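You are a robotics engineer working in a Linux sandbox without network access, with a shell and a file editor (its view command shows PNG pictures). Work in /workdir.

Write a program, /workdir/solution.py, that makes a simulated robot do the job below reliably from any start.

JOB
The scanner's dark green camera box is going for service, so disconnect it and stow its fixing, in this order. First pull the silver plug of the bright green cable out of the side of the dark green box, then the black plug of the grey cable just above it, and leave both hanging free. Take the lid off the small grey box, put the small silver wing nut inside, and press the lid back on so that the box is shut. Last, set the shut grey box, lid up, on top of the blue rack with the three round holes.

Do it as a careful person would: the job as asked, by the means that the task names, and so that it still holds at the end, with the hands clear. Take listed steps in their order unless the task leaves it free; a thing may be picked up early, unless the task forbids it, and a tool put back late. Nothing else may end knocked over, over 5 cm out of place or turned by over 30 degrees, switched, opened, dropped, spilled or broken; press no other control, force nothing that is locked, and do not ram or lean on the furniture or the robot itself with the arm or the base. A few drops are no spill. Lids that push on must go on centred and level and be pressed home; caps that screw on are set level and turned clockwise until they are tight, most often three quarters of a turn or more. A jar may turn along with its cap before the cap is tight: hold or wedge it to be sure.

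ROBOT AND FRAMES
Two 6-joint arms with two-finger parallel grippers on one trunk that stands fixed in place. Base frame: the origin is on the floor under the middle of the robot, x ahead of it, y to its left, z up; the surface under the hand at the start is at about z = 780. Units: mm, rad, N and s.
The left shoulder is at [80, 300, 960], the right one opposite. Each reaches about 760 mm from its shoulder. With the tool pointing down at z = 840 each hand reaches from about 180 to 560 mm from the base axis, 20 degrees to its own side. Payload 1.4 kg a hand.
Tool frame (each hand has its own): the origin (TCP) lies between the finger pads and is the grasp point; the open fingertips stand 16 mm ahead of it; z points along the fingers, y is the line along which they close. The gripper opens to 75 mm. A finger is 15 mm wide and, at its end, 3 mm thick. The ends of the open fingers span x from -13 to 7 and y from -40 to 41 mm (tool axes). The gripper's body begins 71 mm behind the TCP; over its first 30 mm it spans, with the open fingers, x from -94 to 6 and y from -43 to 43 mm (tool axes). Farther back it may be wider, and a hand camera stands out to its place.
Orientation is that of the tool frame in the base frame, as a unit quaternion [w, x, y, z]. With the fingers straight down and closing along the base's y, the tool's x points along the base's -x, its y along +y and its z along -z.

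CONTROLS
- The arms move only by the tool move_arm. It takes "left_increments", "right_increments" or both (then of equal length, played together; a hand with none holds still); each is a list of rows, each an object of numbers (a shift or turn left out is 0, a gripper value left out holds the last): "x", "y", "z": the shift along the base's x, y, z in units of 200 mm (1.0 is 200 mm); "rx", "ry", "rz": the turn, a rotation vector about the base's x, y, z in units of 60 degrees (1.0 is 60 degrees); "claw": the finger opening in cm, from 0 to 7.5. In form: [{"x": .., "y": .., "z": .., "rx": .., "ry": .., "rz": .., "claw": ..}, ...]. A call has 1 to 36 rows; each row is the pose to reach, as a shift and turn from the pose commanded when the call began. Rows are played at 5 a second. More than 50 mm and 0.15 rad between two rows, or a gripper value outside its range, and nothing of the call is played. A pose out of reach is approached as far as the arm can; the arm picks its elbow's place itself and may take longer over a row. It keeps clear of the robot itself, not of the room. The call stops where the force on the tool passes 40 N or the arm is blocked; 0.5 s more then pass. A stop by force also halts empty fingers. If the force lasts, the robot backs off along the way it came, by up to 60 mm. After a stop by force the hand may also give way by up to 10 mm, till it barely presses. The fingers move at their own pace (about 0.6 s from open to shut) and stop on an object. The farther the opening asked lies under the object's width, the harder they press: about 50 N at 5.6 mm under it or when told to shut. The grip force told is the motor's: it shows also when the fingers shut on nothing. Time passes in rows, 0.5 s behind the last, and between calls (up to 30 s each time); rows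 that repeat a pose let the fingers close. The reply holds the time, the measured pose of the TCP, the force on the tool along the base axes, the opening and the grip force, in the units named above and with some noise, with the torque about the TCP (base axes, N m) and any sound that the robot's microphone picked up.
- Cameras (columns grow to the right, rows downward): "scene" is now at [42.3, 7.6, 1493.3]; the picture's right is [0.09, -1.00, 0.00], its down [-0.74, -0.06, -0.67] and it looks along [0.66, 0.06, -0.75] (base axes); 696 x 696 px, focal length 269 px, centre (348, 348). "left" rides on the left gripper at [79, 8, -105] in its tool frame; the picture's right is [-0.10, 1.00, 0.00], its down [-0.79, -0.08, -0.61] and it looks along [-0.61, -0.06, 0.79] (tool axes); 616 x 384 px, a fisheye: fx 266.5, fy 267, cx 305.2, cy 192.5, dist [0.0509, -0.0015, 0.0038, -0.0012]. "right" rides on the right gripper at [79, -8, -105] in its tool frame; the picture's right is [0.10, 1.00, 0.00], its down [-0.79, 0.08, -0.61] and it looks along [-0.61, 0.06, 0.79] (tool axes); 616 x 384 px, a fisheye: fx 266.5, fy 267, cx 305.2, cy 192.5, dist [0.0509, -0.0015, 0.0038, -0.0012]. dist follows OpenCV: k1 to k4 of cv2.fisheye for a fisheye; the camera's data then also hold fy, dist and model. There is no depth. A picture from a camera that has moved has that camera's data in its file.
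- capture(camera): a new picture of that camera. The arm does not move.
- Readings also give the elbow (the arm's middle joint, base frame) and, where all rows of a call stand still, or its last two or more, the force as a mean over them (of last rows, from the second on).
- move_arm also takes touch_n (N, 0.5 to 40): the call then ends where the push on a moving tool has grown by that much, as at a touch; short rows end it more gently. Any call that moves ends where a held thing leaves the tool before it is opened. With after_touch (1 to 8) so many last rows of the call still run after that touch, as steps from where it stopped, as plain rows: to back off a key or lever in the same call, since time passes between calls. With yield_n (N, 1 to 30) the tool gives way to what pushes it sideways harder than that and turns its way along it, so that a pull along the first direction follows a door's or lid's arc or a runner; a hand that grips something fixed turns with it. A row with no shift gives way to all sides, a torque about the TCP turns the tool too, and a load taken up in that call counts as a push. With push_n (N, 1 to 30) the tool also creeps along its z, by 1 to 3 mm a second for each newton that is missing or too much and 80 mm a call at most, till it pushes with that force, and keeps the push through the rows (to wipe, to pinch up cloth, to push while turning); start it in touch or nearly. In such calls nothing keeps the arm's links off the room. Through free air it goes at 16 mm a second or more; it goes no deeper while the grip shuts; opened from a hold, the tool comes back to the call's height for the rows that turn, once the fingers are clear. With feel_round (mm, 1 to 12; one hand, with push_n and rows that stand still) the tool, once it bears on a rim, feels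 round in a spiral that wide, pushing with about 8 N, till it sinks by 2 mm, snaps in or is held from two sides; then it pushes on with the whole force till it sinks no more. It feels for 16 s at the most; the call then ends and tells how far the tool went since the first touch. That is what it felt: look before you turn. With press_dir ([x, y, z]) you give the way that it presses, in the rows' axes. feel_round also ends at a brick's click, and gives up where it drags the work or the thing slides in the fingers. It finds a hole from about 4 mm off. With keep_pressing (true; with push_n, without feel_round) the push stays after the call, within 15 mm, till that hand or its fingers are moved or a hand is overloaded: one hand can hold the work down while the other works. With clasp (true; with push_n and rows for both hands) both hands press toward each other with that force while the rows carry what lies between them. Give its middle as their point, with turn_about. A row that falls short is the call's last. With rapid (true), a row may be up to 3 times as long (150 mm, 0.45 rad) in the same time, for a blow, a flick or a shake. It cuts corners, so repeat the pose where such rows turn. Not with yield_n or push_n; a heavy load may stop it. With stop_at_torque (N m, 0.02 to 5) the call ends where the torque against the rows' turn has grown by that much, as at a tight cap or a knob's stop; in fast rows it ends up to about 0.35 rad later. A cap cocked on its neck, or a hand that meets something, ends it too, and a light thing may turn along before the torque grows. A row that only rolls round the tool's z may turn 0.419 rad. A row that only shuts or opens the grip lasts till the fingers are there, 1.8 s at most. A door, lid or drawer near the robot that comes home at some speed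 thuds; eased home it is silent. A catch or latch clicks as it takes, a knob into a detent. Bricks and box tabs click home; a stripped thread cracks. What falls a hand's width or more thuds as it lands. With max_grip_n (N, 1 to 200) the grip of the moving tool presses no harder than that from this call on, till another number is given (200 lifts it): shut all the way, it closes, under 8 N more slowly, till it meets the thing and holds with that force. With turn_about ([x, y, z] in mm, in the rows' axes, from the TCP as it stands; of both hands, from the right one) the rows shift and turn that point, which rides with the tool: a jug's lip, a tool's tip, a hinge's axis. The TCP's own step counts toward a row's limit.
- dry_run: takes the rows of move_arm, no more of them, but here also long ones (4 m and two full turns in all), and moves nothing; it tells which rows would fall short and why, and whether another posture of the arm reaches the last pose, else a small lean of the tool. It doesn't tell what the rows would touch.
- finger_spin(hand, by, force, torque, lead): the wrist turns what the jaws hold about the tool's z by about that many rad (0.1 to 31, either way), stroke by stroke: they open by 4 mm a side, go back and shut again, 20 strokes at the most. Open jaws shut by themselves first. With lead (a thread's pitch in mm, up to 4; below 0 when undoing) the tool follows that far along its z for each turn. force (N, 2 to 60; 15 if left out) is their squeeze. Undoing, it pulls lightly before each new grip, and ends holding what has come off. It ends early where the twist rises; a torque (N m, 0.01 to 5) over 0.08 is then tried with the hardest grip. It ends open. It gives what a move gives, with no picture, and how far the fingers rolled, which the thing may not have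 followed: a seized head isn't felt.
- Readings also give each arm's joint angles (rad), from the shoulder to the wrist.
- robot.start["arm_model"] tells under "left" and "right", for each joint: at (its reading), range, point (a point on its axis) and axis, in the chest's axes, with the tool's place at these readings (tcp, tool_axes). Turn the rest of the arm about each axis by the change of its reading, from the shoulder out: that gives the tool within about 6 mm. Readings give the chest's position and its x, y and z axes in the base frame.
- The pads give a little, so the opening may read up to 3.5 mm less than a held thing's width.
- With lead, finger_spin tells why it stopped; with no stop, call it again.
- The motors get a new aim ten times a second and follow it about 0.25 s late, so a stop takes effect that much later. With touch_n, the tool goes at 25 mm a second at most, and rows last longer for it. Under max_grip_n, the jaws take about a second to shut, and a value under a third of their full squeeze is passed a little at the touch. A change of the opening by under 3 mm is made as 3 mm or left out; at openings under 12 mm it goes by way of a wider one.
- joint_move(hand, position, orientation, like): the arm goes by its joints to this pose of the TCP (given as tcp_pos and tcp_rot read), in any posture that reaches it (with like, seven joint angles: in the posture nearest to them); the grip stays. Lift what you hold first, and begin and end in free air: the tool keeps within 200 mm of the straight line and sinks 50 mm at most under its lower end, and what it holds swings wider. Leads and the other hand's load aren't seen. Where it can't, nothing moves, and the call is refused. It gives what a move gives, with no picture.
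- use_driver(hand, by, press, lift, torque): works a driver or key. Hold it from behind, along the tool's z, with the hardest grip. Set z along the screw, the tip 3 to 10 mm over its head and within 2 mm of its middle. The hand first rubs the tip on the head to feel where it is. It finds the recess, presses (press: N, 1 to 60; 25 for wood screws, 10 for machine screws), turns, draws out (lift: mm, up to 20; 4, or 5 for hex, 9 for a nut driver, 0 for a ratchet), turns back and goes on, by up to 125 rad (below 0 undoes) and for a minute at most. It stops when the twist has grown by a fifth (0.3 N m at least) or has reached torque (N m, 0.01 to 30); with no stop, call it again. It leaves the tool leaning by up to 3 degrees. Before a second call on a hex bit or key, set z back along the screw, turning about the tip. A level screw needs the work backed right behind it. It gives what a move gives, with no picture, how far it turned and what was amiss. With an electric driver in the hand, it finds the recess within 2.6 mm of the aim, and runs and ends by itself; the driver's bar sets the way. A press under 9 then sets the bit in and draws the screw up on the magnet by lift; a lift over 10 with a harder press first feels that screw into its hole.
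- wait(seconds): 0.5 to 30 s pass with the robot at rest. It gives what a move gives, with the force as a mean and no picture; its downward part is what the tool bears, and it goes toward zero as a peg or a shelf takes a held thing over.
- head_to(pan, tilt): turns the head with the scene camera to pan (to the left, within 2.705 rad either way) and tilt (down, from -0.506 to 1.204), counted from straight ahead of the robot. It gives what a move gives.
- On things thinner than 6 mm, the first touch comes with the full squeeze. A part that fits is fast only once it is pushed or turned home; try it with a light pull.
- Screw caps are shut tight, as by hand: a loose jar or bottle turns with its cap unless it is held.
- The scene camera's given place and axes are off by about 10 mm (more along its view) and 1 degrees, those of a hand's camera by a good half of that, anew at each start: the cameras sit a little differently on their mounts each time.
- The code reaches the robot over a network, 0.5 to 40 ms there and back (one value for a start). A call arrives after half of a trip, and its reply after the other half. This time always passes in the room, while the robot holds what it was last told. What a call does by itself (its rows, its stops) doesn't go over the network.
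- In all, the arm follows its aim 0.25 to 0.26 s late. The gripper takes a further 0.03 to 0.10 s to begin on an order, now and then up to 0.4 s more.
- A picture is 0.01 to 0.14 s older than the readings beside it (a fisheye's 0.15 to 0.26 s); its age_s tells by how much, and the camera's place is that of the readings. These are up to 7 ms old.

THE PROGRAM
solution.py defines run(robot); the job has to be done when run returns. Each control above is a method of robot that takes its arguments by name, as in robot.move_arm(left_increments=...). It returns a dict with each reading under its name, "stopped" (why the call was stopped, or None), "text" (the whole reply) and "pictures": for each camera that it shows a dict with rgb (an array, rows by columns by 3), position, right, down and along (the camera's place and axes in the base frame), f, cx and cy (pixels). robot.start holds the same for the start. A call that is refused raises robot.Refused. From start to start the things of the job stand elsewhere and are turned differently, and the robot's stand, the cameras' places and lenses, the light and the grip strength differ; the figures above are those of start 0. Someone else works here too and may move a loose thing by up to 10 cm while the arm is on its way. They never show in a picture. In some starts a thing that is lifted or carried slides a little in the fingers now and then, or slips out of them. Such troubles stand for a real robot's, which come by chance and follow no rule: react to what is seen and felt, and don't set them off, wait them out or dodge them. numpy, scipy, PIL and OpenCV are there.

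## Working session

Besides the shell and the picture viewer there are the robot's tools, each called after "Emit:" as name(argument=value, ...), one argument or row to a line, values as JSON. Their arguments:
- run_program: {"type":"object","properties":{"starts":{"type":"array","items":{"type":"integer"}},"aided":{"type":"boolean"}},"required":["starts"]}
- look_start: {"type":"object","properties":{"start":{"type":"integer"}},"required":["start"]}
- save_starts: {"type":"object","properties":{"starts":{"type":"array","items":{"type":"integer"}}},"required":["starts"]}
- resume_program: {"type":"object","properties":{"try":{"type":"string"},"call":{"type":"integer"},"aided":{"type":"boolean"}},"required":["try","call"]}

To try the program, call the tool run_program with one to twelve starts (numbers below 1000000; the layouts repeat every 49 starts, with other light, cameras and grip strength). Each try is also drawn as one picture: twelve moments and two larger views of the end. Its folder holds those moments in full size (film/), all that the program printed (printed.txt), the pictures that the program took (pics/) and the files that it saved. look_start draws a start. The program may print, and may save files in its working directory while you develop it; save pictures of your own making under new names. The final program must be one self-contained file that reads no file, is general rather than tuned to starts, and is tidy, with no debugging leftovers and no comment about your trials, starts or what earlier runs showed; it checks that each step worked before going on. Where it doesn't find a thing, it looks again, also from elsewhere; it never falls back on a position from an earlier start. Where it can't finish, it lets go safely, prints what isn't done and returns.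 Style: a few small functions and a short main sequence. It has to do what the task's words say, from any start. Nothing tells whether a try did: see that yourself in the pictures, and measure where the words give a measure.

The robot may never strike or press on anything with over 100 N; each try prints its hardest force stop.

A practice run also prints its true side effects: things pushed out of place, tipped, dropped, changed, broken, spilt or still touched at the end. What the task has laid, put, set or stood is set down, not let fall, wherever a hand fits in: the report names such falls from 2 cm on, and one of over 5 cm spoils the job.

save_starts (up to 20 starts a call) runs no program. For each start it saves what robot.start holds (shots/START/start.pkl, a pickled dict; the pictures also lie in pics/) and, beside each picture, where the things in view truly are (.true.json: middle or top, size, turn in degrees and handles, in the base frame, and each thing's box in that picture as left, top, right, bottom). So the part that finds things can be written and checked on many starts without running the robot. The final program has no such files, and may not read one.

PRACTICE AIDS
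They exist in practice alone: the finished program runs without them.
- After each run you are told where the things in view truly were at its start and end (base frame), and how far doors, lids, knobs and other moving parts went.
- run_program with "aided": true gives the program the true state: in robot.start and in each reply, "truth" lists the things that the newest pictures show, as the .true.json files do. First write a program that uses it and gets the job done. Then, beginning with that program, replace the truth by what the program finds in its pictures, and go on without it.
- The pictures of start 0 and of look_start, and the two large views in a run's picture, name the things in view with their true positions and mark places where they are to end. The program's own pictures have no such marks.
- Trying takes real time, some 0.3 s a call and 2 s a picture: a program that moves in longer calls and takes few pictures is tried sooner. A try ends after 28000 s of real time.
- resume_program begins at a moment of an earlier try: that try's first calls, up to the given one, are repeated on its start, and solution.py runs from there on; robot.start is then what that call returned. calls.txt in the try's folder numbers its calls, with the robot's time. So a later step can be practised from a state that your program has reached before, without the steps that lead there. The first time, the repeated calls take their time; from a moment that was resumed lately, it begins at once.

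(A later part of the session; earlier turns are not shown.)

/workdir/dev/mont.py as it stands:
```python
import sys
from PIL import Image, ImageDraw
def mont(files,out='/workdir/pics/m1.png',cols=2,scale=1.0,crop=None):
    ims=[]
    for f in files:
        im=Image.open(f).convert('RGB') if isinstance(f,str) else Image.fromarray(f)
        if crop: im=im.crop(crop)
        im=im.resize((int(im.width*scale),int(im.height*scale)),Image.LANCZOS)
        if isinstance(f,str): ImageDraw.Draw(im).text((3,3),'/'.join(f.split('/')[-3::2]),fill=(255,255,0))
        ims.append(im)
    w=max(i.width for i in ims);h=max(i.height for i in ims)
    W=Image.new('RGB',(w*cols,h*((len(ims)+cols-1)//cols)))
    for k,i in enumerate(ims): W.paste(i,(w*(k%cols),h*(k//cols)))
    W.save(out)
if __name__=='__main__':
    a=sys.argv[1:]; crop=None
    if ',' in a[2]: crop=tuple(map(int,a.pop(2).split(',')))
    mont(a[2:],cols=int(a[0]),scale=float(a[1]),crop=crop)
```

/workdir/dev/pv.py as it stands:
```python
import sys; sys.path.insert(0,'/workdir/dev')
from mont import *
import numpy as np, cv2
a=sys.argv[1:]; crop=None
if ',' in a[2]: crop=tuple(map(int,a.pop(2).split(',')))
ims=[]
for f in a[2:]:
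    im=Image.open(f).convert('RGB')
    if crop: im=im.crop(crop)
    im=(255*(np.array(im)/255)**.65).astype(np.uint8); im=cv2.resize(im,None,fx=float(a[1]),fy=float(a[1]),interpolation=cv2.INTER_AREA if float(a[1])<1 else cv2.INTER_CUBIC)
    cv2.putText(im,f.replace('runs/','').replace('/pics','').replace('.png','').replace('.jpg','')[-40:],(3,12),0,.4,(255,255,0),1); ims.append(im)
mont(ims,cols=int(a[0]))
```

```bash
cd /workdir && cat src/i_plugs.py src/j_box.py src/k_run.py
```

```text
# ---------------------------------------------------------------- the plugs

def see_scanner(scene):
    views = itertools.chain([View(scene.robot.start["pictures"]["scene"])], (scene.look(pan, 0.6) for pan in (0, 45, -45)))
    scene.scanner = next((pose for pose in map(find_scanner, views) if pose is not None), None)
    if scene.scanner is None:
        raise Failed("the camera box is not to be seen")


def unplug(scene, name):
    """Pulls a plug straight out of its socket and lets it go where its cable hangs slack."""
    (spot, slack), scanner = PLUGS[name], scene.scanner
    hand = scene.nearest(scanner)
    grasps = [frame(spot, turn(x=tip) @ pointing(48, 90, -90)) for tip in (-11, 0, 12)]
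    grasp = next((grasp for grasp in grasps if hand.solve(scanner @ grasp @ frame([0, 0, 25])) is not None), grasps[-1])
    if hand.pose[2, 3] < 1100:
        hand.fold(hand.yaw_to(place(scanner, [-10, -125, 0])))
    for standoff, spread in (([-10, -125, 0], 12), ([-32, -36, 7], 5)):
        hand.reach(scanner @ shifted(grasp, standoff))
        scanner, quality = fit(hand.look(), SCANNER, scanner, (spread,) * 3 + (spread / 4,) * 3)
        if quality < 0.45:
            raise Failed("the hand does not see the camera box")
    hand.grip(38)
    hand.reach(scanner @ grasp, 10)
    gripped, start, out = hand.grip(0) > 10, hand.pose, -scanner[:3, 0]
    freed = not gripped and name in scene.loose
    if gripped:
        scene.loose.add(name)
        for pull in range(0, 28, 3):
            hand.move(shifted(start, out * 18), 4, out * pull)
            if change(start, hand.pose)[0] @ out > 12:
                hand.move(shifted(start, scanner[:3, :3] @ slack), 10)
                freed = hand.width > 10 and norm(np.cross(change(start, hand.pose)[0], out)) > 12
                break
    hand.release(38)
    if not freed:
        raise Failed("the plug did not come out")


# ---------------------------------------------------------------- the box and the nut

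def brace(helper, gap=0.0):
    """The pose, in the box's frame, in which a shut hand bears on the box's end wall."""
    return frame(rotation=turn(z=90 - 90 * helper.sign)) @ frame([-55 - gap, 0, -22], pointing(0, 55, 90 * helper.sign)) @ frame([0, 0, -15])


def opening_plans(scene, room):
    """Ways to grip the box and to stand it where the other hand can brace it."""
    box = scene.poses[SHUT_BOX]
    for hand, point in itertools.product(scene.hands, scene.spots):
        helper = scene.other(hand)
        spot = frame([*point[:2], RIM], turn(z=helper.yaw_to(point) + 90 - 90 * helper.sign))
        cost = (2 * room.crowding(spot, SHUT_BOX.bulk) + norm(change(box, spot)[0]) / 150
                + max(helper.distance_to(spot) - 580, 0) / 25 + 2 * (hand is not scene.nearest(scene.poses[RACK])))
        for yaw, lean in itertools.product((90, 270), (10, 20, 30, 40, 50)):
            stances = [(helper, spot @ brace(helper)), (hand, box @ handle(yaw, lean)),
                       (hand, spot @ handle(90, lean)), (helper, spot @ brace(helper, 45))]
            yield cost + (lean / 10 - 2) ** 2, stances, (hand, yaw, lean, spot)


def prise(scene, hand):
    """The other hand holds the box down by the friction on its wall while this one pulls the lid up."""
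    helper, box, grasp = scene.other(hand), hand.pose @ hand.held, hand.pose
    helper.forget(doubt=16)
    travel(scene, helper, raised(box @ brace(helper, 50), 75))
    helper.sight(SHUT_BOX, box, SHUT_BOX.distant)
    helper.grip(0)
    stance, hand.heard = box @ brace(helper), ""
    helper.reach(box @ brace(helper, 8), 10, 2)
    helper.move(stance, 4)
    with suppress(Failed):
        for push in itertools.takewhile(lambda _: "pop" not in hand.heard, (4, 7, *range(9, 19))):
            force, tip = box[:3, :3] @ [helper.sign, 0, -0.52] * push, place(stance, [0, 0, 15])
            play({hand: hand.aim_for(grasp, -force, tip), helper: helper.aim_for(stance, force, tip)}, 5)
    if "pop" in hand.heard:
        scene.loose.add(LID)
    play({hand: hand.aim_for(raised(grasp, 35)), helper: helper.aim_for(stance @ frame([0, 0, -60]))}, 10)
    helper.move(raised(stance @ frame([0, 0, -90]), 30), 20)
    helper.forget()
    scene.park(helper)


def lid_plans(scene, hand, room):
    for point, aside in itertools.product(scene.spots, (0, -30, 30)):
        spot = frame([*point[:2], LID.level], turn(z=hand.yaw_to(point) + aside + 90 - bearing(hand.held[1, :3])))
        cost = 3 * room.crowding(spot, LID.bulk) + norm(point - hand.pose[:3, 3]) / 100
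        yield cost, [(hand, spot @ inv(hand.held))], spot


def open_box(scene):
    """Takes the lid off and lays it on the table."""
    scene.survey()
    if LID in scene.poses:
        return
    room = scene.room(SHUT_BOX)
    hand, yaw, lean, spot = room.cheapest(opening_plans(scene, room))
    scene.poses[SHUT_BOX] = scene.poses[SHUT_BOX] @ frame(rotation=turn(z=yaw - 90))
    take(scene, hand, SHUT_BOX, 90, lean)
    if not stands_open(scene, hand):
        set_down(scene, hand, spot)
        hand.move(raised(hand.pose, 2))
        prise(scene, hand)
        if not stands_open(scene, hand):
            raise Failed("the lid stayed on")
    room = scene.room(LID)
    set_down(scene, hand, room.cheapest(lid_plans(scene, hand, room)))
    hand.release()


def hover(scene, hand, pose):
    travel(scene, hand, frame([*pose[:2, 3], TABLE + 115], pointing(hand.yaw_to(pose[:3, 3]), 10)))


def peer(scene, hand):
    """Looks into the open box and tells whether a small thing stands out on its floor."""
    box = scene.poses[OPEN_BOX]
    scene.park(scene.other(hand))
    hover(scene, hand, box)
    return glint(hand.sight(OPEN_BOX, box), box) > 0.33


def stowed(scene):
    scene.survey()
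    return OPEN_BOX in scene.poses and peer(scene, scene.nearest(scene.poses[OPEN_BOX]))


def seek_nut(scene):
    """Looks closely at one speck after another, by choice with a hand that reaches the box too; gives that hand."""
    for surface in scene.surfaces():
        if scene.take_in(surface) and OPEN_BOX in scene.poses:
            box = scene.poses[OPEN_BOX]
            for speck in [speck for speck in scene.specks if norm(change(box, speck)[0]) < 500][:3]:
                hand = min(scene.hands, key=lambda hand: max(hand.distance_to(speck), min(hand.distance_to(box), 630)))
                peer(scene, hand)
                hover(scene, hand, speck)
                scene.poses[NUT], score = find_nut(hand.look(), speck[:3, 3], 40)
                if score > 0.3:
                    return hand
                scene.park(hand)
    raise Failed("the wing nut is not to be seen")


def pinch(yaw, lean):
    """The tool's pose on the nut, with the fingertips just off the table."""
    return frame([0, 0, 7], pointing(yaw, lean)) @ frame([0, 0, -12])


def nut_plans(scene, hand, room):
    """Ways to grip the nut and to stand it in the box or, failing that, where the other hand can fetch it."""
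    halfway = min(map(frame, scene.spots), key=lambda spot: room.crowding(spot, NUT.bulk) + max(
        either.distance_to(spot) for either in scene.hands) / 10)
    turns = {0: 0, 15: 1, 165: 1, 30: 3, 150: 3, 90: 6}
    for yaw, flip, lean, angle in itertools.product(turns, (0, 180), (5, 15, 25, 33, 40), range(0, 360, 15)):
        for cost, spot in ((0, raised(scene.poses[OPEN_BOX], -43)), (60, halfway)):
            grasp, bed = pinch(yaw + flip, lean), spot @ frame(rotation=turn(z=angle))
            yield cost + turns[yaw] + (lean / 10 - 1.5) ** 2, [(hand, scene.poses[NUT] @ grasp), (hand, bed @ grasp)], (grasp, bed)


def stow_nut(scene):
    """Finds the nut, picks it up and stands it on the floor of the open box."""
    if NUT in scene.loose and stowed(scene):
        return
    hand = seek_nut(scene)
    room, nut = scene.room(NUT), scene.poses[NUT]
    grasp, bed = room.cheapest(nut_plans(scene, hand, room), 45)
    travel(scene, hand, raised(nut @ grasp, 55))
    seen, score = find_nut(hand.look(), nut[:3, 3], 20)
    if score < 0.3:
        raise Failed("the wing nut is not where it was seen")
    nut[:3, 3] = seen[:3, 3]
    hand.grip(52)
    hand.reach(raised(nut @ grasp, 22), 15, 2)
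    hand.lower(nut @ grasp, 1)
    hand.close_on(NUT, inv(grasp), (1, 42))
    scene.loose.add(NUT)
    hand.move(hand.within_reach(raised(hand.pose, 30)), 10)
    set_down(scene, hand, bed)
    hand.release(hand.width + 12)
    if not stowed(scene):
        raise Failed("the wing nut is not in the box yet")


def grasps(scene, thing, leans):
    for hand, yaw, lean in itertools.product(scene.hands, (90, 270, 0, 180), leans):
        yield (lean / 10 - 2) ** 2 + 6 * (yaw % 180 == 0), (hand, scene.poses[thing] @ handle(yaw, lean)), (hand, yaw, lean)


def closing_plans(scene, thing, box):
    for (cost, stance, (hand, yaw, lean)), flip in itertools.product(grasps(scene, thing, (10, 20, 30, 40, 50)), (0, 180)):
        seat = box @ frame(rotation=turn(z=flip))
        yield cost, [stance, (hand, seat @ handle(yaw, lean))], (hand, yaw, lean, seat)


def press_lid(scene, hand):
    """Lays the lid on the rim and presses on its middle, harder and harder until it snaps in."""
    box, hand.heard = scene.poses[OPEN_BOX], ""
    seat = box @ inv(hand.held)
    for gap in (10, 2):
        hand.reach(raised(seat, gap), 6, 1.2)
    with suppress(Failed):
        for push in itertools.takewhile(lambda _: "snap" not in hand.heard, (2, *range(4, 29, 4))):
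            play({hand: hand.aim_for(seat, -UP * push, box[:3, 3])}, 6)
    if "snap" in hand.heard:
        scene.loose.discard(LID)
    hand.move(seat, 8)


def shut_box(scene):
    """Fetches the lid, sets it on the box centred and level, presses it home and tries it by lifting."""
    scene.survey()
    lid, box = (LID, OPEN_BOX) if LID in scene.poses else (SHUT_BOX, SHUT_BOX)
    hand, yaw, lean, seat = scene.room(lid, box).cheapest(closing_plans(scene, lid, scene.poses[box]))
    take(scene, hand, lid, yaw, lean)
    if lid is LID:
        scene.poses[box] = seat
        hand.move(hand.within_reach(raised(hand.pose, 30)), 10)
        travel(scene, hand, raised(seat @ inv(hand.held), 35))
    presses = 0
    while stands_open(scene, hand):
        if presses == 5:
            raise Failed("the lid did not go home")
        press_lid(scene, hand)
        presses += 1
    if lid is LID and not presses:
        raise Failed("the open box is not where it was seen")
    scene.loose.discard(LID)
    hand.load, scene.poses = SHUT_BOX, {RACK: scene.poses[RACK], SHUT_BOX: scene.poses[hand.load]}
    set_down(scene, hand, scene.poses[SHUT_BOX])
    hand.release()


def shelving_plans(scene):
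    """Ways to grip the box and to stand it on a web of the rack, by choice lengthwise across it."""
    places = list(itertools.product(WEBS, (0, -12, 12, -24, 24), range(0, 360, 10)))
    for cost, stance, (hand, yaw, lean) in grasps(scene, SHUT_BOX, (10, 20, 30, 40, 48, 56, 64)):
        for web, aside, angle in places:
            spot = scene.poses[RACK] @ frame([web, aside, RIM - TABLE], turn(z=angle))
            if (spot[:3, :3] @ turn(z=yaw - hand.yaw_to(spot[:3, 3])))[0, 0] > 0.7:
                yield (cost + abs(aside) / 2 + 5 * np.cos(np.radians(angle)) ** 2,
                       [(hand, spot @ handle(yaw, lean)), stance], (hand, yaw, lean, spot))


def shelved(scene):
    """Looks whether the shut box stands on a web of the rack."""
    scene.survey()
    if SHUT_BOX not in scene.poses:
        raise Failed("the box is not shut")
    x, y, _ = place(inv(scene.poses[RACK]), scene.poses[SHUT_BOX][:3, 3])
    return abs(y) < 35 and min(abs(x - web) for web in WEBS) < 22


def shelve_box(scene):
    if shelved(scene):
        return
    hand, yaw, lean, spot = scene.room(SHUT_BOX).cheapest(shelving_plans(scene))
    take(scene, hand, SHUT_BOX, yaw, lean)
    hand.move(hand.within_reach(raised(hand.pose, 25)), 10)
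    travel(scene, hand, raised(spot @ inv(hand.held), 35))
    hand.sight(RACK, scene.poses[RACK])
    set_down(scene, hand, spot)
    hand.release()
    if not shelved(scene):
        raise Failed("the box does not stand well on the rack")


# ---------------------------------------------------------------- the job

TRIES = 8
STEPS = [("find the camera box", see_scanner),
         ("pull the silver plug", lambda scene: unplug(scene, "silver")),
         ("pull the black plug", lambda scene: unplug(scene, "black")),
         ("take the lid off the box", open_box),
         ("put the wing nut in the box", stow_nut),
         ("press the lid on", shut_box),
         ("set the box on the rack", shelve_box)]


def attempt(scene, what, step):
    try:
        step(scene)
        return True
    except (Failed, scene.robot.Refused) as trouble:
        print(f"Could not {what}: {trouble}")
        return False


def persist(scene, what, step):
    """Tries a step until it has worked, with the hands emptied and drawn back after each failure."""
    for _ in range(TRIES):
        if attempt(scene, what, step):
            return True
        if scene.scanner is not None and not any(attempt(scene, "let go", let_go) for _ in range(3)):
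            break
    return False


def run(robot):
    scene = Scene(robot)
    for done, (what, step) in enumerate(STEPS):
        if not persist(scene, what, step):
            print("Not done:", "; ".join(what for what, _ in STEPS[done:]))
            return
    print("The job is done.")
```

```bash
cd /workdir && cat dev/dbg.py; cat dev/b.sh dev/r.sh dev/l.sh dev/ed.py; cat dev/d.py | head -120
```

```text
# ======== development hooks
import pickle, time, os, sys, traceback
np.set_printoptions(precision=1,suppress=True,linewidth=200)
_T0=time.process_time(); _D={'n':0,'clock':0,'truth':[],'k':0}
def log(*a):
    with open('log.txt','a') as f: print(f"[{_D['n']} {_D['clock']:.0f}s]",*a,file=f)
def pr(T): return f"{T[:3,3]} {Rotation.from_matrix(T[:3,:3]).as_euler('xyz',degrees=True)}"
_NAMES={'parts box':'box','parts box lid':'lid','wing nut':'nut','blue component rack':'rack'}
class Proxy:
    def __init__(s,r): s._r=r; s.start=r.start; s.Refused=r.Refused
    def __getattr__(s,name):
        f=getattr(s._r,name)
        def g(**k):
            _D['n']+=1; r=f(**k); _D['clock']=r.get('clock',_D['clock'])
            if r.get('stopped') or 'heard' in r or 'out of reach' in r['text']: log('   note',r.get('stopped'),r.get('heard'),[x[:30] for x in r if 'out of' in x])
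            if name=='capture': os.makedirs('d',exist_ok=True); pickle.dump({**list(r['pictures'].values())[0],'truth':r.get('truth')},open(f"d/{_D['n']:03d}.pic",'wb'))
            if name=='capture' and 'truth' in r:
                t=' | '.join(f"{_NAMES[t['name']]} {[round(c) for c in t['centre']]} {t.get('yaw')} {t.get('tilt')}" for t in r['truth'] if t['name'] in _NAMES and (t['name'],tuple(t['centre']),t.get('yaw'),t.get('tilt')) not in _D['truth'])
                _D['truth']+=[(t['name'],tuple(t['centre']),t.get('yaw'),t.get('tilt')) for t in r['truth'] if t['name'] in _NAMES]
                if t: log('   TRUE',t)
            return r
        return g
def dump(view,shape,T,text):
    im=(255*(view.rgb/255)**.7).astype(np.uint8).copy(); P=shape if isinstance(shape,np.ndarray) else shape.edges(place(inv(T),view.pose[:3,3]))[0][:,0]
    for u in view.project(place(T,P)):
        if np.abs(u).max()<1e4: cv2.circle(im,(int(round(u[0])),int(round(u[1]))),0,(255,0,0),-1)
    _D['k']+=1; os.makedirs('d',exist_ok=True); cv2.imwrite(f"d/{_D['n']:03d}_{_D['k']:02d}{text}.jpg",im[...,::-1]); return f"d/{_D['n']:03d}_{_D['k']:02d}{text}"
_SH={id(s):t.name.replace(" ","") for t in(LID,SHUT_BOX,OPEN_BOX,RACK) for s in(t.shape,t.distant)}; _SH[id(SCANNER)]='scanner'
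_fit=fit
def fit(view,shape,guess,spread):
    T,q=_fit(view,shape,guess,spread)
    if id(shape) in _SH:
        n=_SH[id(shape)]; log('  fit',sys._getframe(1).f_code.co_name,n,f'q={q:.2f}',*change(guess,T),'at',T[:3,3].round(),round(bearing(T[:3,0])))
        f=dump(view,shape,T,n); pickle.dump(dict(pose=view.pose,nan=np.packbits(np.isnan(view.channels['tone'])),guess=guess,spread=spread,T=T,q=q,who=sys._getframe(1).f_code.co_name),open(f+'.pkl','wb'))
    return T,q
_fn=find_nut
def find_nut(view,near,span):
    T,s=_fn(view,near,span); log('  nut',f's={s:.2f}',T[:3,3]-near,'at',T[:3,3].round(),round(bearing(T[:3,0])))
    f=dump(view,np.array([[0,0,9],[17,0,19],[-17,0,19],[25,0,19],[-25,0,19]]),T,'nut'); pickle.dump(dict(pose=view.pose,nan=np.packbits(np.isnan(view.channels['tone'])),guess=near,spread=span,T=T,q=s,who=''),open(f+'.pkl','wb')); return T,s
def _short(x):
    if isinstance(x,Hand): return x.side
    if isinstance(x,Thing): return x.name
    if isinstance(x,np.ndarray) and x.shape==(4,4): return pr(x)
    if isinstance(x,tuple): return '('+', '.join(map(_short,x))+')'
    return f'{x:.2f}' if isinstance(x,(float,np.floating)) else str(x) if isinstance(x,(int,str,np.bool_)) else ''
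def _trace(owner,name):
    f=getattr(owner,name) if owner else globals()[name]
    def g(*a,**k):
        t=time.process_time(); r=f(*a,**k); h=[x for x in a if isinstance(x,Hand)]
        log(' ',name,*filter(None,map(_short,a)),'->',_short(r),*(['| now',pr(h[0].pose),'w',h[0].width] if h and name!='sight' else []),*(['| off',*change(h[0].told,h[0].pose)] if name=='sight' else []),f'cpu {time.process_time()-t:.1f}' if time.process_time()-t>2 else '')
        return r
    setattr(owner,name,g) if owner else globals().__setitem__(name,g)
for _o,_n in ((Room,'cheapest'),(Hand,'sight'),(Hand,'close_on'),(Hand,'release'),(None,'stands_open'),(None,'set_down'),(None,'prise'),(Scene,'take_in'),(None,'glint')): _trace(_o,_n)
class _P(pickle.Pickler):
    def persistent_id(s,o):
        if isinstance(o,Proxy): return 'robot'
        if isinstance(o,Thing): return o.name
        if o is Scene or o is Hand: return o.__name__
_attempt=attempt
def attempt(scene,what,step):
    log('STEP',what)
    if what!='let go': _P(open(f"state_{_D['n']}.pkl",'wb')).dump((what,{**scene.__dict__,'hands':[{**h.__dict__,'reply':{}} for h in scene.hands]}))
    def logged(s):
        try: step(s)
        except Exception as e: log('FAILED',repr(e),[f.name for f in traceback.extract_tb(e.__traceback__) if f.name not in('g','logged')]); raise
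    return _attempt(scene,what,logged)
_run=run
def run(robot):
    robot=Proxy(robot)
    if not RESUME: _run(robot)
    else:
        u=pickle.Unpickler(open(f'/workdir/runs/{RESUME[0]}/state_{RESUME[1]}.pkl','rb'))
        class U(pickle.Unpickler):
            def persistent_load(s,i): return robot if i=='robot' else {t.name:t for t in(LID,SHUT_BOX,OPEN_BOX,RACK,NUT)}[i]
        what,d=U(open(f'/workdir/runs/{RESUME[0]}/state_{RESUME[1]}.pkl','rb')).load(); _D['n']=RESUME[1]
        scene=Scene.__new__(Scene); scene.__dict__.update(d); scene.hands=[Hand.__new__(Hand) for _ in range(2)]
        for h,x in zip(scene.hands,d['hands']): h.__dict__.update(x)
        for w,step in STEPS[[w for w,_ in STEPS].index(what):][:RESUME[2] if len(RESUME)>2 else 9]:
            if not persist(scene,w,step): print('gave up',w); break
    if 'truth' in robot.start: robot.capture(camera='scene')
    log('END cpu',round(time.process_time()-_T0))
TRIES=5
def rel(hand,goal=None,tag=''):
    r=hand.robot.capture(camera=hand.side); p=hand.pose[:3,3]
    b,l=[min([t for t in r['truth'] if t['name']==n] or [None],key=lambda t:t and norm(t['centre']-p)) for n in('parts box','parts box lid')]
    log('REL',tag,*(change(goal,hand.pose) if goal is not None else []),'|',(np.array(l['centre'])-b['centre'],l['yaw']-b['yaw'],l['tilt'],b['tilt'],b['centre']) if b and l else None)
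_prise=prise
def prise(scene,hand):
    global play; helper=scene.other(hand)
    _P(open(f"prise_{_D['n']}.pkl",'wb')).dump([{**h.__dict__,'reply':{k:v for k,v in h.reply.items() if k!='pictures'}} for h in (hand,helper)])
    box=hand.pose@hand.held; g=hand.pose; p0=play; rows=[]
    def pl(aims,*a,**k):
        p0(aims,*a,**k)
        if len(aims)==2: rows.append(np.r_[place(inv(hand.pose@hand.held)@helper.pose,[0,0,15])+[55*helper.sign,0,22],(inv(box)@hand.pose@hand.held)[[0,2],3]])
    play=pl
    try: return _prise(scene,hand)
    finally: play=p0; log('BRACE',len(rows)-1,*[''.join(f'{x:.0f},' for x in r) for r in rows[:-1]])
def hands_at(robot,path):
    class U(pickle.Unpickler):
        def persistent_load(s,i): return robot if i=='robot' else {t.name:t for t in(LID,SHUT_BOX,OPEN_BOX,RACK,NUT)}[i]
    H=[Hand.__new__(Hand) for _ in range(2)]
    for h,x in zip(H,U(open('/workdir/runs/'+path,'rb')).load()): h.__dict__.update(x)
    return H
_press=press_lid
def press_lid(scene,hand):
    rc=hand.reach; n=[]
    def reach(g,*a): rc(g,*a); n.append(1); len(n)==2 and log('REL',change(g,hand.pose)[0].round())
    hand.reach=reach
    try: _press(scene,hand)
    finally: del hand.reach
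#!/bin/bash
cd /workdir; cat src/*.py dev/dbg.py > solution.py; echo "RESUME=${1:-None}" >> solution.py; python3 -c "exec(open('solution.py').read())"
#!/bin/bash
# compact report of a batch
for d in /workdir/runs/$1_start*; do echo "== ${d##*/}"; grep -h "note\|FAILED\|END\|glint\|BRACE\|REL" $d/log.txt | sed -E 's/ +/ /g; s/ [0-9]+s\]/]/; s/note None (pop|snap) \[\]/\1/; s/BRACE ([0-9]+).* ([^ ]+ [^ ]+)$/BRACE \1 \2/; s/glint .*->/spk/; s/; the commanded pose is now the measured one//; s/stopped in row//; s/REL +\| \(array\((.*)\), (.*), \[.*/REL \1 \2/; s/FAILED Failed/F/; s/a move was stopped: //; s/the force on the tool passed.*stop\)/FORCE/; /note  *[0-9]+ \(/d' | cut -c1-200 | tr '\n' ' '; echo; done
#!/bin/bash
# usage: l.sh run from-pattern [n]
sed -n "/$2/,\$p" /workdir/runs/$1/log.txt | grep -v "fit locate\|fit <gen\|take_in -> True\|  sight \|  release" | sed -E 's/\[ +/[/g; s/ +\]/]/g; s/\. /  /g; s/\.\]/]/g; s/ +/ /g; s/ cpu [0-9.]+$//; s/-0([] ])/0\1/g' | cut -c1-170 | head -${3:-60}
import glob
def sub(a,b,all=False):
    fs=[f for f in glob.glob('/workdir/src/*.py') if a in open(f).read()]
    assert len(fs)==1 or (all and fs),(fs,a)
    for f in fs:
        s=open(f).read(); assert all or s.count(a)==1,(s.count(a),a); open(f,'w').write(s.replace(a,b))
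def between(a,z,b):
    fs=[f for f in glob.glob('/workdir/src/*.py') if a in open(f).read()]; assert len(fs)==1,(fs,a)
    s=open(fs[0]).read(); i=s.index(a); j=s.index(z,i+1) if z else len(s); open(fs[0],'w').write(s[:i]+b+s[j:])
import sys, glob, json, time; sys.path.insert(0,'/workdir/dev')
for _f in sorted(glob.glob('/workdir/src/*.py'))+['/workdir/dev/x.py']: exec(compile(open(_f).read(),_f,'exec'))
from mont import mont
def draw(view,items,scale=2,gamma=0.65,crop=None,text=''):
    im=cv2.resize((255*(view.rgb/255)**gamma).astype(np.uint8),None,fx=scale,fy=scale,interpolation=cv2.INTER_CUBIC)
    for (sh,T),c in zip(items,((255,0,0),(0,255,0),(255,255,0),(0,255,255),(255,0,255))*3):
        P=place(T,sh.edges(place(inv(T),view.pose[:3,3]))[0][:,0] if hasattr(sh,'edges') else sh)
        for u in (view.project(P)+.5)*scale-.5:
            if np.abs(u).max()<1e4: cv2.circle(im,(int(round(u[0])),int(round(u[1]))),1 if scale>=2 else 0,c,-1)
    if crop:
        if len(crop)==2:
            sh,T=items[0]; P=place(T,sh.edges(place(inv(T),view.pose[:3,3]))[0][:,0] if hasattr(sh,'edges') else sh); m=view.project(P).mean(0)
            x=int(np.clip(m[0]-crop[0]/2,0,view.rgb.shape[1]-crop[0])); y=int(np.clip(m[1]-crop[1]/2,0,view.rgb.shape[0]-crop[1])); crop=(x,y,x+crop[0],y+crop[1])
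        a=[int(c*scale) for c in crop]; im=im[a[1]:a[3],a[0]:a[2]].copy()
    cv2.putText(im,text,(3,12),0,.42,(255,255,0),1)
    return im
def shot(i): return pickle.load(open(f'/workdir/shots/{i}/start.pkl','rb')), json.load(open(f'/workdir/shots/{i}/pics/000_scene.true.json'))['things']
def bundle(views,make,par,psig,spans=(6,4,3,2,2),research=True):
    """views: list of [view, guess, spread, offset]; make(par)->list of shapes"""
    par=np.array(par,float); p0=par.copy()
    for it,span in enumerate(spans):
        C=[]
        shs=make(par); ds=[make(par+np.eye(len(par))[k]*.05) for k in range(len(par))]
        H=np.diag(1/np.array(psig,float)**2); g=H@(p0-par); back=[]
        for V in views:
            v,G,sp,off=V
            if off is None or (research and it<2): off=V[3]=search(v,shs[0],G,np.array(sp,float),np.random.default_rng(0))
            T=nudged(G,off); eye=place(inv(T),v.pose[:3,3]); A=[];B=[];r=[]
            for si,sh in enumerate(shs):
                E,sg=sh.edges(eye); px,n=v.drawn(place(T,E)); st=np.arange(-span,span+.1,.25)[:,None]
                c=signed(v.contrast(sh.channel,px+st[...,None]*n,n),sg); pk=c[1:-1]*(c[1:-1]>=np.maximum(c[2:],c[:-2])); k=np.argmax(pk*np.exp(-.5*(st[1:-1]/span)**2),0)
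                w=np.clip(pk[k,np.arange(len(E))]/.04-.5,0,1); d=st[1:-1][k][:,0]; w=w/np.sqrt(1+(d*3/span)**2)
                P=np.vstack([p for p,_ in sh.parts]); Jp=[]
                own=[]
                for e in E:
                    t=unit(e[1]-e[0]); s=(P-e[0])@t; dd=norm(P-e[0]-s[:,None]*t,axis=1)
                    own.append((np.argmin(dd+1e3*(s>0)),np.argmin(dd+1e3*(s<=0))))
                own=np.array(own); la=norm(P[own[:,0]]-E[:,0],axis=1); lb=norm(P[own[:,1]]-E[:,0],axis=1); f=(la/(la+lb+1e-9))[:,None]
                for dsh in ds:
                    D=np.vstack([p for p,_ in dsh[si].parts])-P
                    Jp.append(((v.project(place(T,E[:,0]+D[own[:,0]]*(1-f)+D[own[:,1]]*f))-px)*n).sum(1)/.05)
                Jo=[((v.project(place(nudged(G,off+np.eye(6)[k]*.01),E[:,0]))-px)*n).sum(1)/.01 for k in range(6)]
                A.append(np.array(Jp).T*w[:,None]);B.append(np.array(Jo).T*w[:,None]);r.append(d*w)
            A=np.vstack(A+[np.zeros((6,len(par)))]);B=np.vstack(B+[np.diag(1/np.array(sp,float))]);r=np.concatenate(r+[-off/sp])
            Bi=np.linalg.pinv(B); Ar=A-B@(Bi@A); H+=Ar.T@Ar; g+=Ar.T@r; back.append((V,Bi,A,r))
        dp=np.linalg.solve(H,g); par+=dp
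        for V,Bi,A,r in back: V[3]=V[3]+Bi@(r-A@dp)
        print(span,par,np.mean([np.std(b[3]) for b in back]).round(2))
    return par
def loadpic(f):
    from PIL import Image
    p=json.load(open(f.rsplit('.',1)[0]+'.json')); p['rgb']=np.array(Image.open(f).convert('RGB')); return p
def surveys():
    out=[]
    for d in sorted(glob.glob('/workdir/runs/0[12]*/log.pkl')):
        if int(d.split('/')[3][:3])>=15:
            for tag,r in pickle.load(open(d,'rb')):
                if tag=='survey': out.append((d.split('/')[3],r['pictures']['scene'],r['truth']))
    return out+[(f's{i}',shot(i)[0]['pictures']['scene'],shot(i)[1]) for i in range(35)]
def fits(pattern):
    """recorded fits: yields (file, view, record)"""
    for f in sorted(glob.glob('/workdir/runs/'+pattern+'.pkl')):
        run=f.split('/d/')[0]; n=int(f.split('/d/')[1][:3]); r=pickle.load(open(f,'rb'))
        try: p=pickle.load(open(f'{run}/d/{n:03d}.pic','rb'))
        except FileNotFoundError:
            caps=[int(l.split()[0]) for l in open(run+'/calls.txt') if 'capture' in l]
            if n not in caps: continue
            p=loadpic([g for g in sorted(glob.glob(run+'/pics/*.png')) if '/000_' not in g][caps.index(n)])
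        v=View(p,r['pose']); m=np.unpackbits(r['nan'])[:v.rgb[...,0].size].reshape(v.rgb.shape[:2])>0
        for c in v.channels.values(): c[m]=np.nan
        yield f[14:-4],v,r
```

```bash
cd /workdir && dev/l.sh 048_start5 "STEP press" 70; ls runs/048_start5 runs/048_start5/film
```

```text
[236 312s] STEP press the lid on
[241 319s] cheapest -> (right, 90, 40, [478.9 -235.8 825] [0 0 -51.6]) 
[248 336s] fit sight lid q=0.93 [1.9 1.2 2.1] [0.6 -0.7 0.5] at [678 -269 782] -58
[251 339s] fit sight lid q=0.93 [0.7 1.3 1] [0.1 0 -0.1] at [677 -269 781] -59
[254 342s] close_on right lid [8.4 -0.7 17.9] [139.9 0.1 -90.3] (44, 54) -> | now [673.1 -271.8 799.8] [179.7 40.5 -148.7] w 49.0 
[261 350s] TRUE lid [482, -234, 868] -51.0 0
[261 350s] fit look_past_lid lid q=0.89 [-1 -0.4 -0.3] [0.2 0.3 -0.1] at [476 -236 857] -52
[261 350s] fit stands_open openbox q=0.90 [-0.1 -0.1 -4.9] [0 0 -0.4] at [479 -236 820] -52
[261 350s] stands_open right -> True | now [473.1 -238.5 881.7] [179.3 39.9 -142.2] w 49.0 
[268 358s] REL [1 0 3]
[282 377s] TRUE box [480, -237, 802] -51.0 0 | nut [474, -241, 794] -143.0 0 | lid [484, -236, 864] -51.0 1
[282 377s] fit look_past_lid lid q=0.82 [-0.1 -0.2 0.1] [-0.3 0.6 -0.1] at [479 -237 859] -52
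[282 377s] fit stands_open openbox q=0.83 [0.6 9.3 -4.4] [0 0 0] at [479 -227 821] -52
[282 377s] stands_open right -> True | now [475.7 -238.9 882.7] [-179.7 40.2 -141.8] w 49.0 
[288 384s] REL [5 1 6]
[295 394s] note stopped in row 4 (right hand): the arm was blocked; the commanded pose is now the measured one None []
[303 401s] TRUE box [459, -246, 802] -54.0 0 | nut [452, -250, 794] -146.0 0 | lid [480, -225, 857] -51.0 3
[303 401s] fit look_past_lid lid q=0.82 [-0.8 -0.6 0.2] [-1.2 1.8 -0.1] at [474 -228 856] -52
[303 401s] fit stands_open openbox q=0.55 [-20.8 -1 -8.3] [0 0 -2.9] at [459 -227 817] -55
[303 401s] stands_open right -> True | now [471.8 -229.5 883.2] [179.7 40.1 -142.1] w 49.0 
[313 413s] REL [11 6 12]
[319 422s] note stopped in row 5 (right hand): the arm was blocked; the commanded pose is now the measured one None []
[327 429s] TRUE box [431, -256, 802] -55.0 0 | nut [425, -260, 794] -147.0 0 | lid [449, -231, 842] -55.0 8
[327 429s] fit look_past_lid lid q=0.60 [-6.3 0.4 0] [-2.9 3.7 -0.5] at [438 -232 849] -56
[327 429s] fit stands_open openbox q=0.73 [-21.8 -0.7 -5.1] [0 0 -0.9] at [437 -228 820] -56
[327 429s] stands_open right -> True | now [441.7 -233.9 873.5] [179.6 39.6 -145.5] w 49.0 
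[337 441s] REL [14 6 14]
[343 449s] note stopped in row 3 (right hand): the force on the tool passed its limit at 40 N (the readings are from after the stop); the commanded pose is now the measur
[351 457s] TRUE box [408, -265, 802] -57.0 0 | nut [401, -269, 794] -149.0 0 | lid [433, -233, 836] -56.0 10
[351 457s] fit look_past_lid lid q=0.77 [0.2 -4.5 2.4] [-2.6 5.9 0.7] at [423 -238 850] -56
[351 457s] fit stands_open openbox q=0.36 [-1.2 15.9 -3.6] [0 0 -1.2] at [436 -212 821] -57
[351 457s] stands_open right -> False | now [425.9 -236.2 866.6] [179 44 -146.7] w 49.0 
[364 470s] set_down right [436.7 -228.2 825] [0 0 -55.8] -> | now [455.2 -220.5 860.1] [-175 59.5 -141] w 49.2 
[367 474s] note None thud []
[368 475s] STEP set the box on the rack
[373 482s] TRUE box [261, -267, 22] -132.0 0 | nut [-124, -529, 6] 132.0 90
[373 482s] take_in -> False
[376 488s] take_in -> False
[382 502s] take_in -> False
[386 510s] TRUE lid [453, -216, 790] -53.0 0
[388 514s] take_in -> False
[388 514s] FAILED Failed('the box, its lid or the rack is not to be seen') ['shelve_box', 'shelved', 'survey']
[388 514s] STEP let go
[388 514s] STEP set the box on the rack
[391 523s] take_in -> False
[394 530s] take_in -> False
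[400 543s] take_in -> False
[406 557s] take_in -> False
[406 557s] FAILED Failed('the box, its lid or the rack is not to be seen') ['shelve_box', 'shelved', 'survey']
[406 557s] STEP let go
[406 557s] STEP set the box on the rack
[409 566s] take_in -> False
[412 572s] take_in -> False
[418 585s] take_in -> False
[424 598s] take_in -> False
[424 598s] FAILED Failed('the box, its lid or the rack is not to be seen') ['shelve_box', 'shelved', 'survey']
[424 598s] STEP let go
[424 598s] STEP set the box on the rack
[427 606s] take_in -> False
[430 612s] take_in -> False
[436 625s] take_in -> False
[442 639s] take_in -> False
[442 639s] FAILED Failed('the box, its lid or the rack is not to be seen') ['shelve_box', 'shelved', 'survey']
[442 639s] STEP let go
[442 639s] STEP set the box on the rack
[445 648s] take_in -> False
[448 654s] take_in -> False
[454 668s] take_in -> False
[460 681s] take_in -> False
[460 681s] FAILED Failed('the box, its lid or the rack is not to be seen') ['shelve_box', 'shelved', 'survey']
runs/048_start5:
calls.txt
d
film
film.png
log.txt
pics
printed.txt
prise_69.pkl
solution.py
state_0.pkl
state_106.pkl
state_167.pkl
state_17.pkl
state_236.pkl
state_34.pkl
state_368.pkl
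state_388.pkl
state_406.pkl
state_424.pkl
state_442.pkl

runs/048_start5/film:
00_0s.png
01_46s.png
02_79s.png
03_134s.png
04_206s.png
05_256s.png
06_373s.png
07_482s.png
08_530s.png
09_605s.png
10_647s.png
11_689s.png
```

```bash
cd /workdir && dev/r.sh 048
```

```text
== 048_start10
[13] pop [29] pop [80] pop [85] BRACE 5 5,0,-3,-4,-0, 46,-0,-20,-40,6, [113] spk 0.12  [159] spk 0.68  [192] REL [ 0. -0. -0.] [196] snap [253] END cpu 44 
== 048_start12
[15] pop [36] pop [89] pop [94] BRACE 6 7,-3,-3,-5,3, 48,-15,-25,-41,18, [120] spk 0.11  [163] spk 0.65  [195] REL [ 1. -0. 0.] [214] REL [1. 1. 1.] [218] snap [285] END cpu 57 
== 048_start14
[12] pop [27] pop [85] pop [90] BRACE 6 -3,-2,-1,2,2, -45,-12,-24,40,11, [114] spk 0.17  [154] spk 0.65  [189] REL [ 1. -3. 3.] [212] REL [3. 0. 2.] [216] snap [282] END cpu 27 
== 048_start16
[14] pop [30] pop [85] pop [90] BRACE 6 -4,-4,-3,2,2, -36,-15,-22,34,10, [117] spk 0.04  [157] spk 0.19  [157] F('the wing nut is not in the box yet') ['stow_nut'] [173] spk 0.15  [185] spk 0.17  [225] spk 0.64  [257] REL [ 1. -0. 1.] [261] snap [323] END cpu 53 
== 048_start5
[12] pop [29] pop [87] pop [92] BRACE 4 -5,-5,-9,3,2, 11,-8,-14,-10,3, [118] spk 0.05  [161] spk 0.07  [161] F('the wing nut is not in the box yet') ['stow_nut'] [177] spk 0.13  [189] spk 0.10  [236] spk 0.55  [268] REL [1. 0. 3.] [288] REL [5. 1. 6.] [313] REL [11. 6. 12.] [337] REL [14. 6. 14.] [367] note None thud [] [388] F('the box, its lid or the rack is not to be seen') ['shelve_box', 'shelved', 'survey'] [406] F('the box, its lid or the rack is not to be seen') ['shelve_box', 'shelved', 'survey'] [424] F('the box, its lid or the rack is not to be seen') ['shelve_box', 'shelved', 'survey'] [442] F('the box, its lid or the rack is not to be seen') ['shelve_box', 'shelved',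 'survey'] [460] F('the box, its lid or the rack is not to be seen') ['shelve_box', 'shelved', 'survey'] [461] END cpu 131 
== 048_start6
[13] pop [31] pop [94] pop [99] BRACE 6 3,-1,-2,-2,2, 44,-14,-24,-40,11, [125] spk 0.26  [170] spk 0.11  [170] F('the wing nut is not in the box yet') ['stow_nut'] [186] spk 0.11  [198] spk 0.09  [246] spk 0.48  [278] REL [1. 0. 1.] [282] snap [340] F('the box does not stand well on the rack') ['shelve_box'] [385] END cpu 117 
== 048_start7
[12] pop [27] pop [83] pop [88] BRACE 6 5,-1,-4,-5,0, 66,-8,-30,-57,9, [114] spk 0.12  [156] spk 0.59  [183] REL [-0. 0. 1.] [186] snap [246] END cpu 51 
== 048_start9
[14] pop [30] pop [78] pop [79] note None None ['left hand out of reach, approa'] [80] note None None ['left hand out of reach, approa'] [81] note None None ['left hand out of reach, approa'] [82] note None None ['left hand out of reach, approa'] [83] BRACE 1 26,-9,-6,-20,5, [125] spk 0.11  [197] spk 0.78  [245] REL [5. 3. 0.] [271] REL [5. 3. 0.] [297] REL [5. 3. 1.] [319] REL [6. 2. 1.] [345] REL [5. 1. 1.] [361] F('the lid did not go home') ['shut_box'] [362] F(' 6 (left hand): FORCE') ['let_go', 'release', 'move', 'play'] [436] REL [ 6. 1. -0.] [458] REL [5. 3. 0.] [480] REL [ 3. 3. -0.] [502] REL [5. 2. 1.] [524] REL [7. 2. 3.] [536] F('the lid did not go home') ['shut_box'] [603] REL [ 4. 3. -0.] [625] REL [4. 2. 1.] [648] REL [ 3. 1. -1.] [670] REL [4. 1. 1.] [696] REL [ 4. 2. -0.] [708] F('the lid did not go home') ['shut_box'] [773] REL [ 3. 1. -0.] [796] REL [3. 1. 0.] [819] REL [3. 3. 1.] [841] REL [ 2. 1. -0.] [864] REL [ 1. 2. -1.] [876] F('the lid did not go home') ['shut_box'] [935] REL [2. 1. 0.] [958] REL [1. 1. 0.] [981] REL [ 2. 2. -0.] [985] snap [1035] F(' 7 (right hand): the held thing left the tool') ['shelve_box',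 'travel', 'move', 'play'] [1092] END cpu 131 
```

```bash
cd /workdir && ls runs/048_start5/d | grep -E "^(261|282|303)"; rm -f pics/m1.png; python3 dev/pv.py 2 1.5 100,60,520,384 runs/048_start5/d/261_*.jpg runs/048_start5/d/282_*.jpg; sed -n 258,305p runs/048_start5/calls.txt | cut -c1-200
```

```text
261.pic
261_58lid.jpg
261_58lid.pkl
261_59openbox.jpg
261_59openbox.pkl
282.pic
282_60lid.jpg
282_60lid.pkl
282_61openbox.jpg
282_61openbox.pkl
303.pic
303_62lid.jpg
303_62lid.pkl
303_63openbox.jpg
303_63openbox.pkl
258 348.4 s move_arm
259 349.1 s move_arm
260 350.2 s wait
261 350.2 s capture
262 352.5 s move_arm
263 353.4 s move_arm
264 354.6 s move_arm
265 355.3 s move_arm
266 356.0 s move_arm
267 356.8 s move_arm
268 357.5 s move_arm
269 358.7 s move_arm
270 359.8 s move_arm
271 361.3 s move_arm
272 362.7 s move_arm
273 364.0 s move_arm
274 365.4 s move_arm
275 366.7 s move_arm
276 368.2 s move_arm
277 373.4 s move_arm
278 374.5 s move_arm
279 375.2 s move_arm
280 376.0 s move_arm
281 377.0 s wait
282 377.0 s capture
283 379.3 s move_arm
284 380.3 s move_arm
285 381.0 s move_arm
286 382.0 s move_arm
287 382.8 s move_arm
288 383.5 s move_arm
289 385.0 s move_arm
290 386.1 s move_arm
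291 387.6 s move_arm
292 389.2 s move_arm
293 390.7 s move_arm
294 392.1 s move_arm
295 393.9 s move_arm
296 395.4 s move_arm
297 396.8 s move_arm
298 397.7 s move_arm
299 398.6 s move_arm
300 399.4 s move_arm
301 400.1 s move_arm
302 401.2 s wait
303 401.2 s capture
304 404.3 s move_arm
305 405.4 s move_arm
```

View /workdir/pics/m1.png

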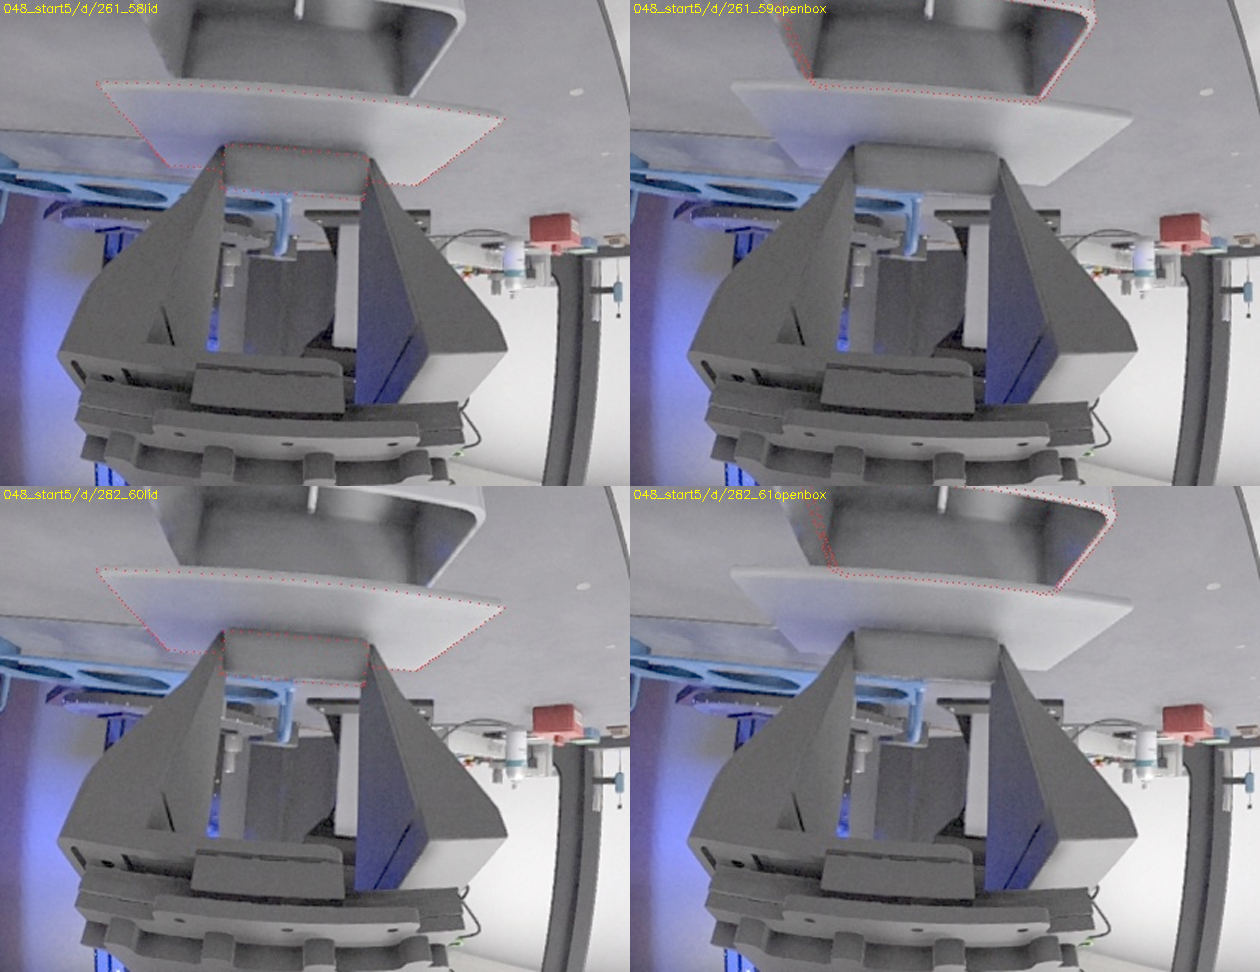

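```bash
cd /workdir && rm -f pics/m1.png; python3 dev/pv.py 2 2 140,0,460,190 runs/048_start5/d/261_59*.jpg runs/048_start5/d/282_61*.jpg runs/048_start5/d/303_63*.jpg runs/048_start9/d/23*openbox.jpg runs/048_start12/d/18*openbox.jpg runs/048_start14/d/18*openbox.jpg
```

```text
Traceback (most recent call last):
  File "/workdir/dev/pv.py", line 8, in <module>
    im=Image.open(f).convert('RGB')
       ~~~~~~~~~~^^^
FileNotFoundError: [Errno 2] No such file or directory: 'runs/048_start12/d/18*openbox.jpg'
```

View /workdir/pics/m1.png

```text
The path /workdir/pics/m1.png does not exist. Please provide a valid path.
```

```bash
cd /workdir && rm -f pics/m1.png; grep -h "fit stands_open" runs/048_start{12,14,9}/log.txt | head -14; ls runs/048_start12/d/1[89]*jpg
```

```text
[66 96s]   fit stands_open openbox q=0.44 [ 14.2 -10.   -4.4] [-0. -0. -0.] at [ 475. -188.  821.] -90
[97 142s]   fit stands_open openbox q=0.92 [ 6.7 -6.   1.1] [-0.   0.  -0.1] at [432. -31. 826.] -42
[191 266s]   fit stands_open openbox q=0.88 [-3.3 -3.1  1.2] [ 0.   0.  -1.4] at [430. -36. 826.] -43
[207 289s]   fit stands_open openbox q=0.86 [-2.9  0.9 -0.4] [-0.   0.  -0.1] at [427. -35. 825.] -43
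[224 308s]   fit stands_open openbox q=0.25 [ 13.9  -4.9 -11.2] [ 0.  -0.   3.4] at [441. -40. 814.] -40
[61 84s]   fit stands_open openbox q=0.46 [ 19.1 -15.9  -2.3] [ 0.  -0.   0.8] at [518. -55. 823.] -89
[93 134s]   fit stands_open openbox q=0.97 [ 3.   5.7 -4.5] [-0.   0.  -0.6] at [428. 206. 820.] -127
[180 240s]   fit stands_open openbox q=0.87 [-2.9  8.3 -2.5] [-0.   0.   0.3] at [416. 211. 822.] -126
[203 266s]   fit stands_open openbox q=0.95 [-2.   2.1 -0.3] [-0.   0.   0.5] at [414. 213. 825.] -126
[221 284s]   fit stands_open openbox q=0.39 [17.9 -2.7 -1.7] [-0.  -0.  -0.6] at [432. 210. 823.] -126
[61 86s]   fit stands_open openbox q=0.51 [ 18.9 -12.3   1.1] [ 0.  0. -0.] at [458. -67. 826.] -90
[90 126s]   fit stands_open openbox q=0.92 [ 2.4 -6.9 -1.4] [-0.   0.   1.5] at [ 327. -257.  824.] -63
[235 302s]   fit stands_open openbox q=0.94 [ 0.4 -1.1 -0.6] [-0.   0.  -0.1] at [ 343. -248.  824.] -63
[261 328s]   fit stands_open openbox q=0.89 [ 0.2 -0.8  0.2] [-0.  0.  0.] at [ 343. -249.  825.] -63
runs/048_start12/d/191_42lid.jpg
runs/048_start12/d/191_43openbox.jpg
```

```bash
cd /workdir && rm -f pics/m1.png; python3 dev/pv.py 2 1.8 130,0,480,200 runs/048_start5/d/261_59*.jpg runs/048_start5/d/282_61*.jpg runs/048_start9/d/235*openbox.jpg runs/048_start12/d/191*openbox.jpg runs/048_start14/d/180*openbox.jpg runs/048_start7/d/17*openbox.jpg
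```

```text
Traceback (most recent call last):
  File "/workdir/dev/pv.py", line 8, in <module>
    im=Image.open(f).convert('RGB')
       ~~~~~~~~~~^^^
FileNotFoundError: [Errno 2] No such file or directory: 'runs/048_start7/d/17*openbox.jpg'
```

View /workdir/pics/m1.png

```text
The path /workdir/pics/m1.png does not exist. Please provide a valid path.
```

```bash
cd /workdir && rm -f pics/m1.png; python3 dev/pv.py 2 1.8 130,0,480,200 runs/048_start5/d/261_59*.jpg runs/048_start5/d/282_61*.jpg runs/048_start9/d/235*openbox.jpg runs/048_start12/d/191*openbox.jpg runs/048_start14/d/180*openbox.jpg runs/048_start14/d/203*openbox.jpg
```

```text
(no output)
```

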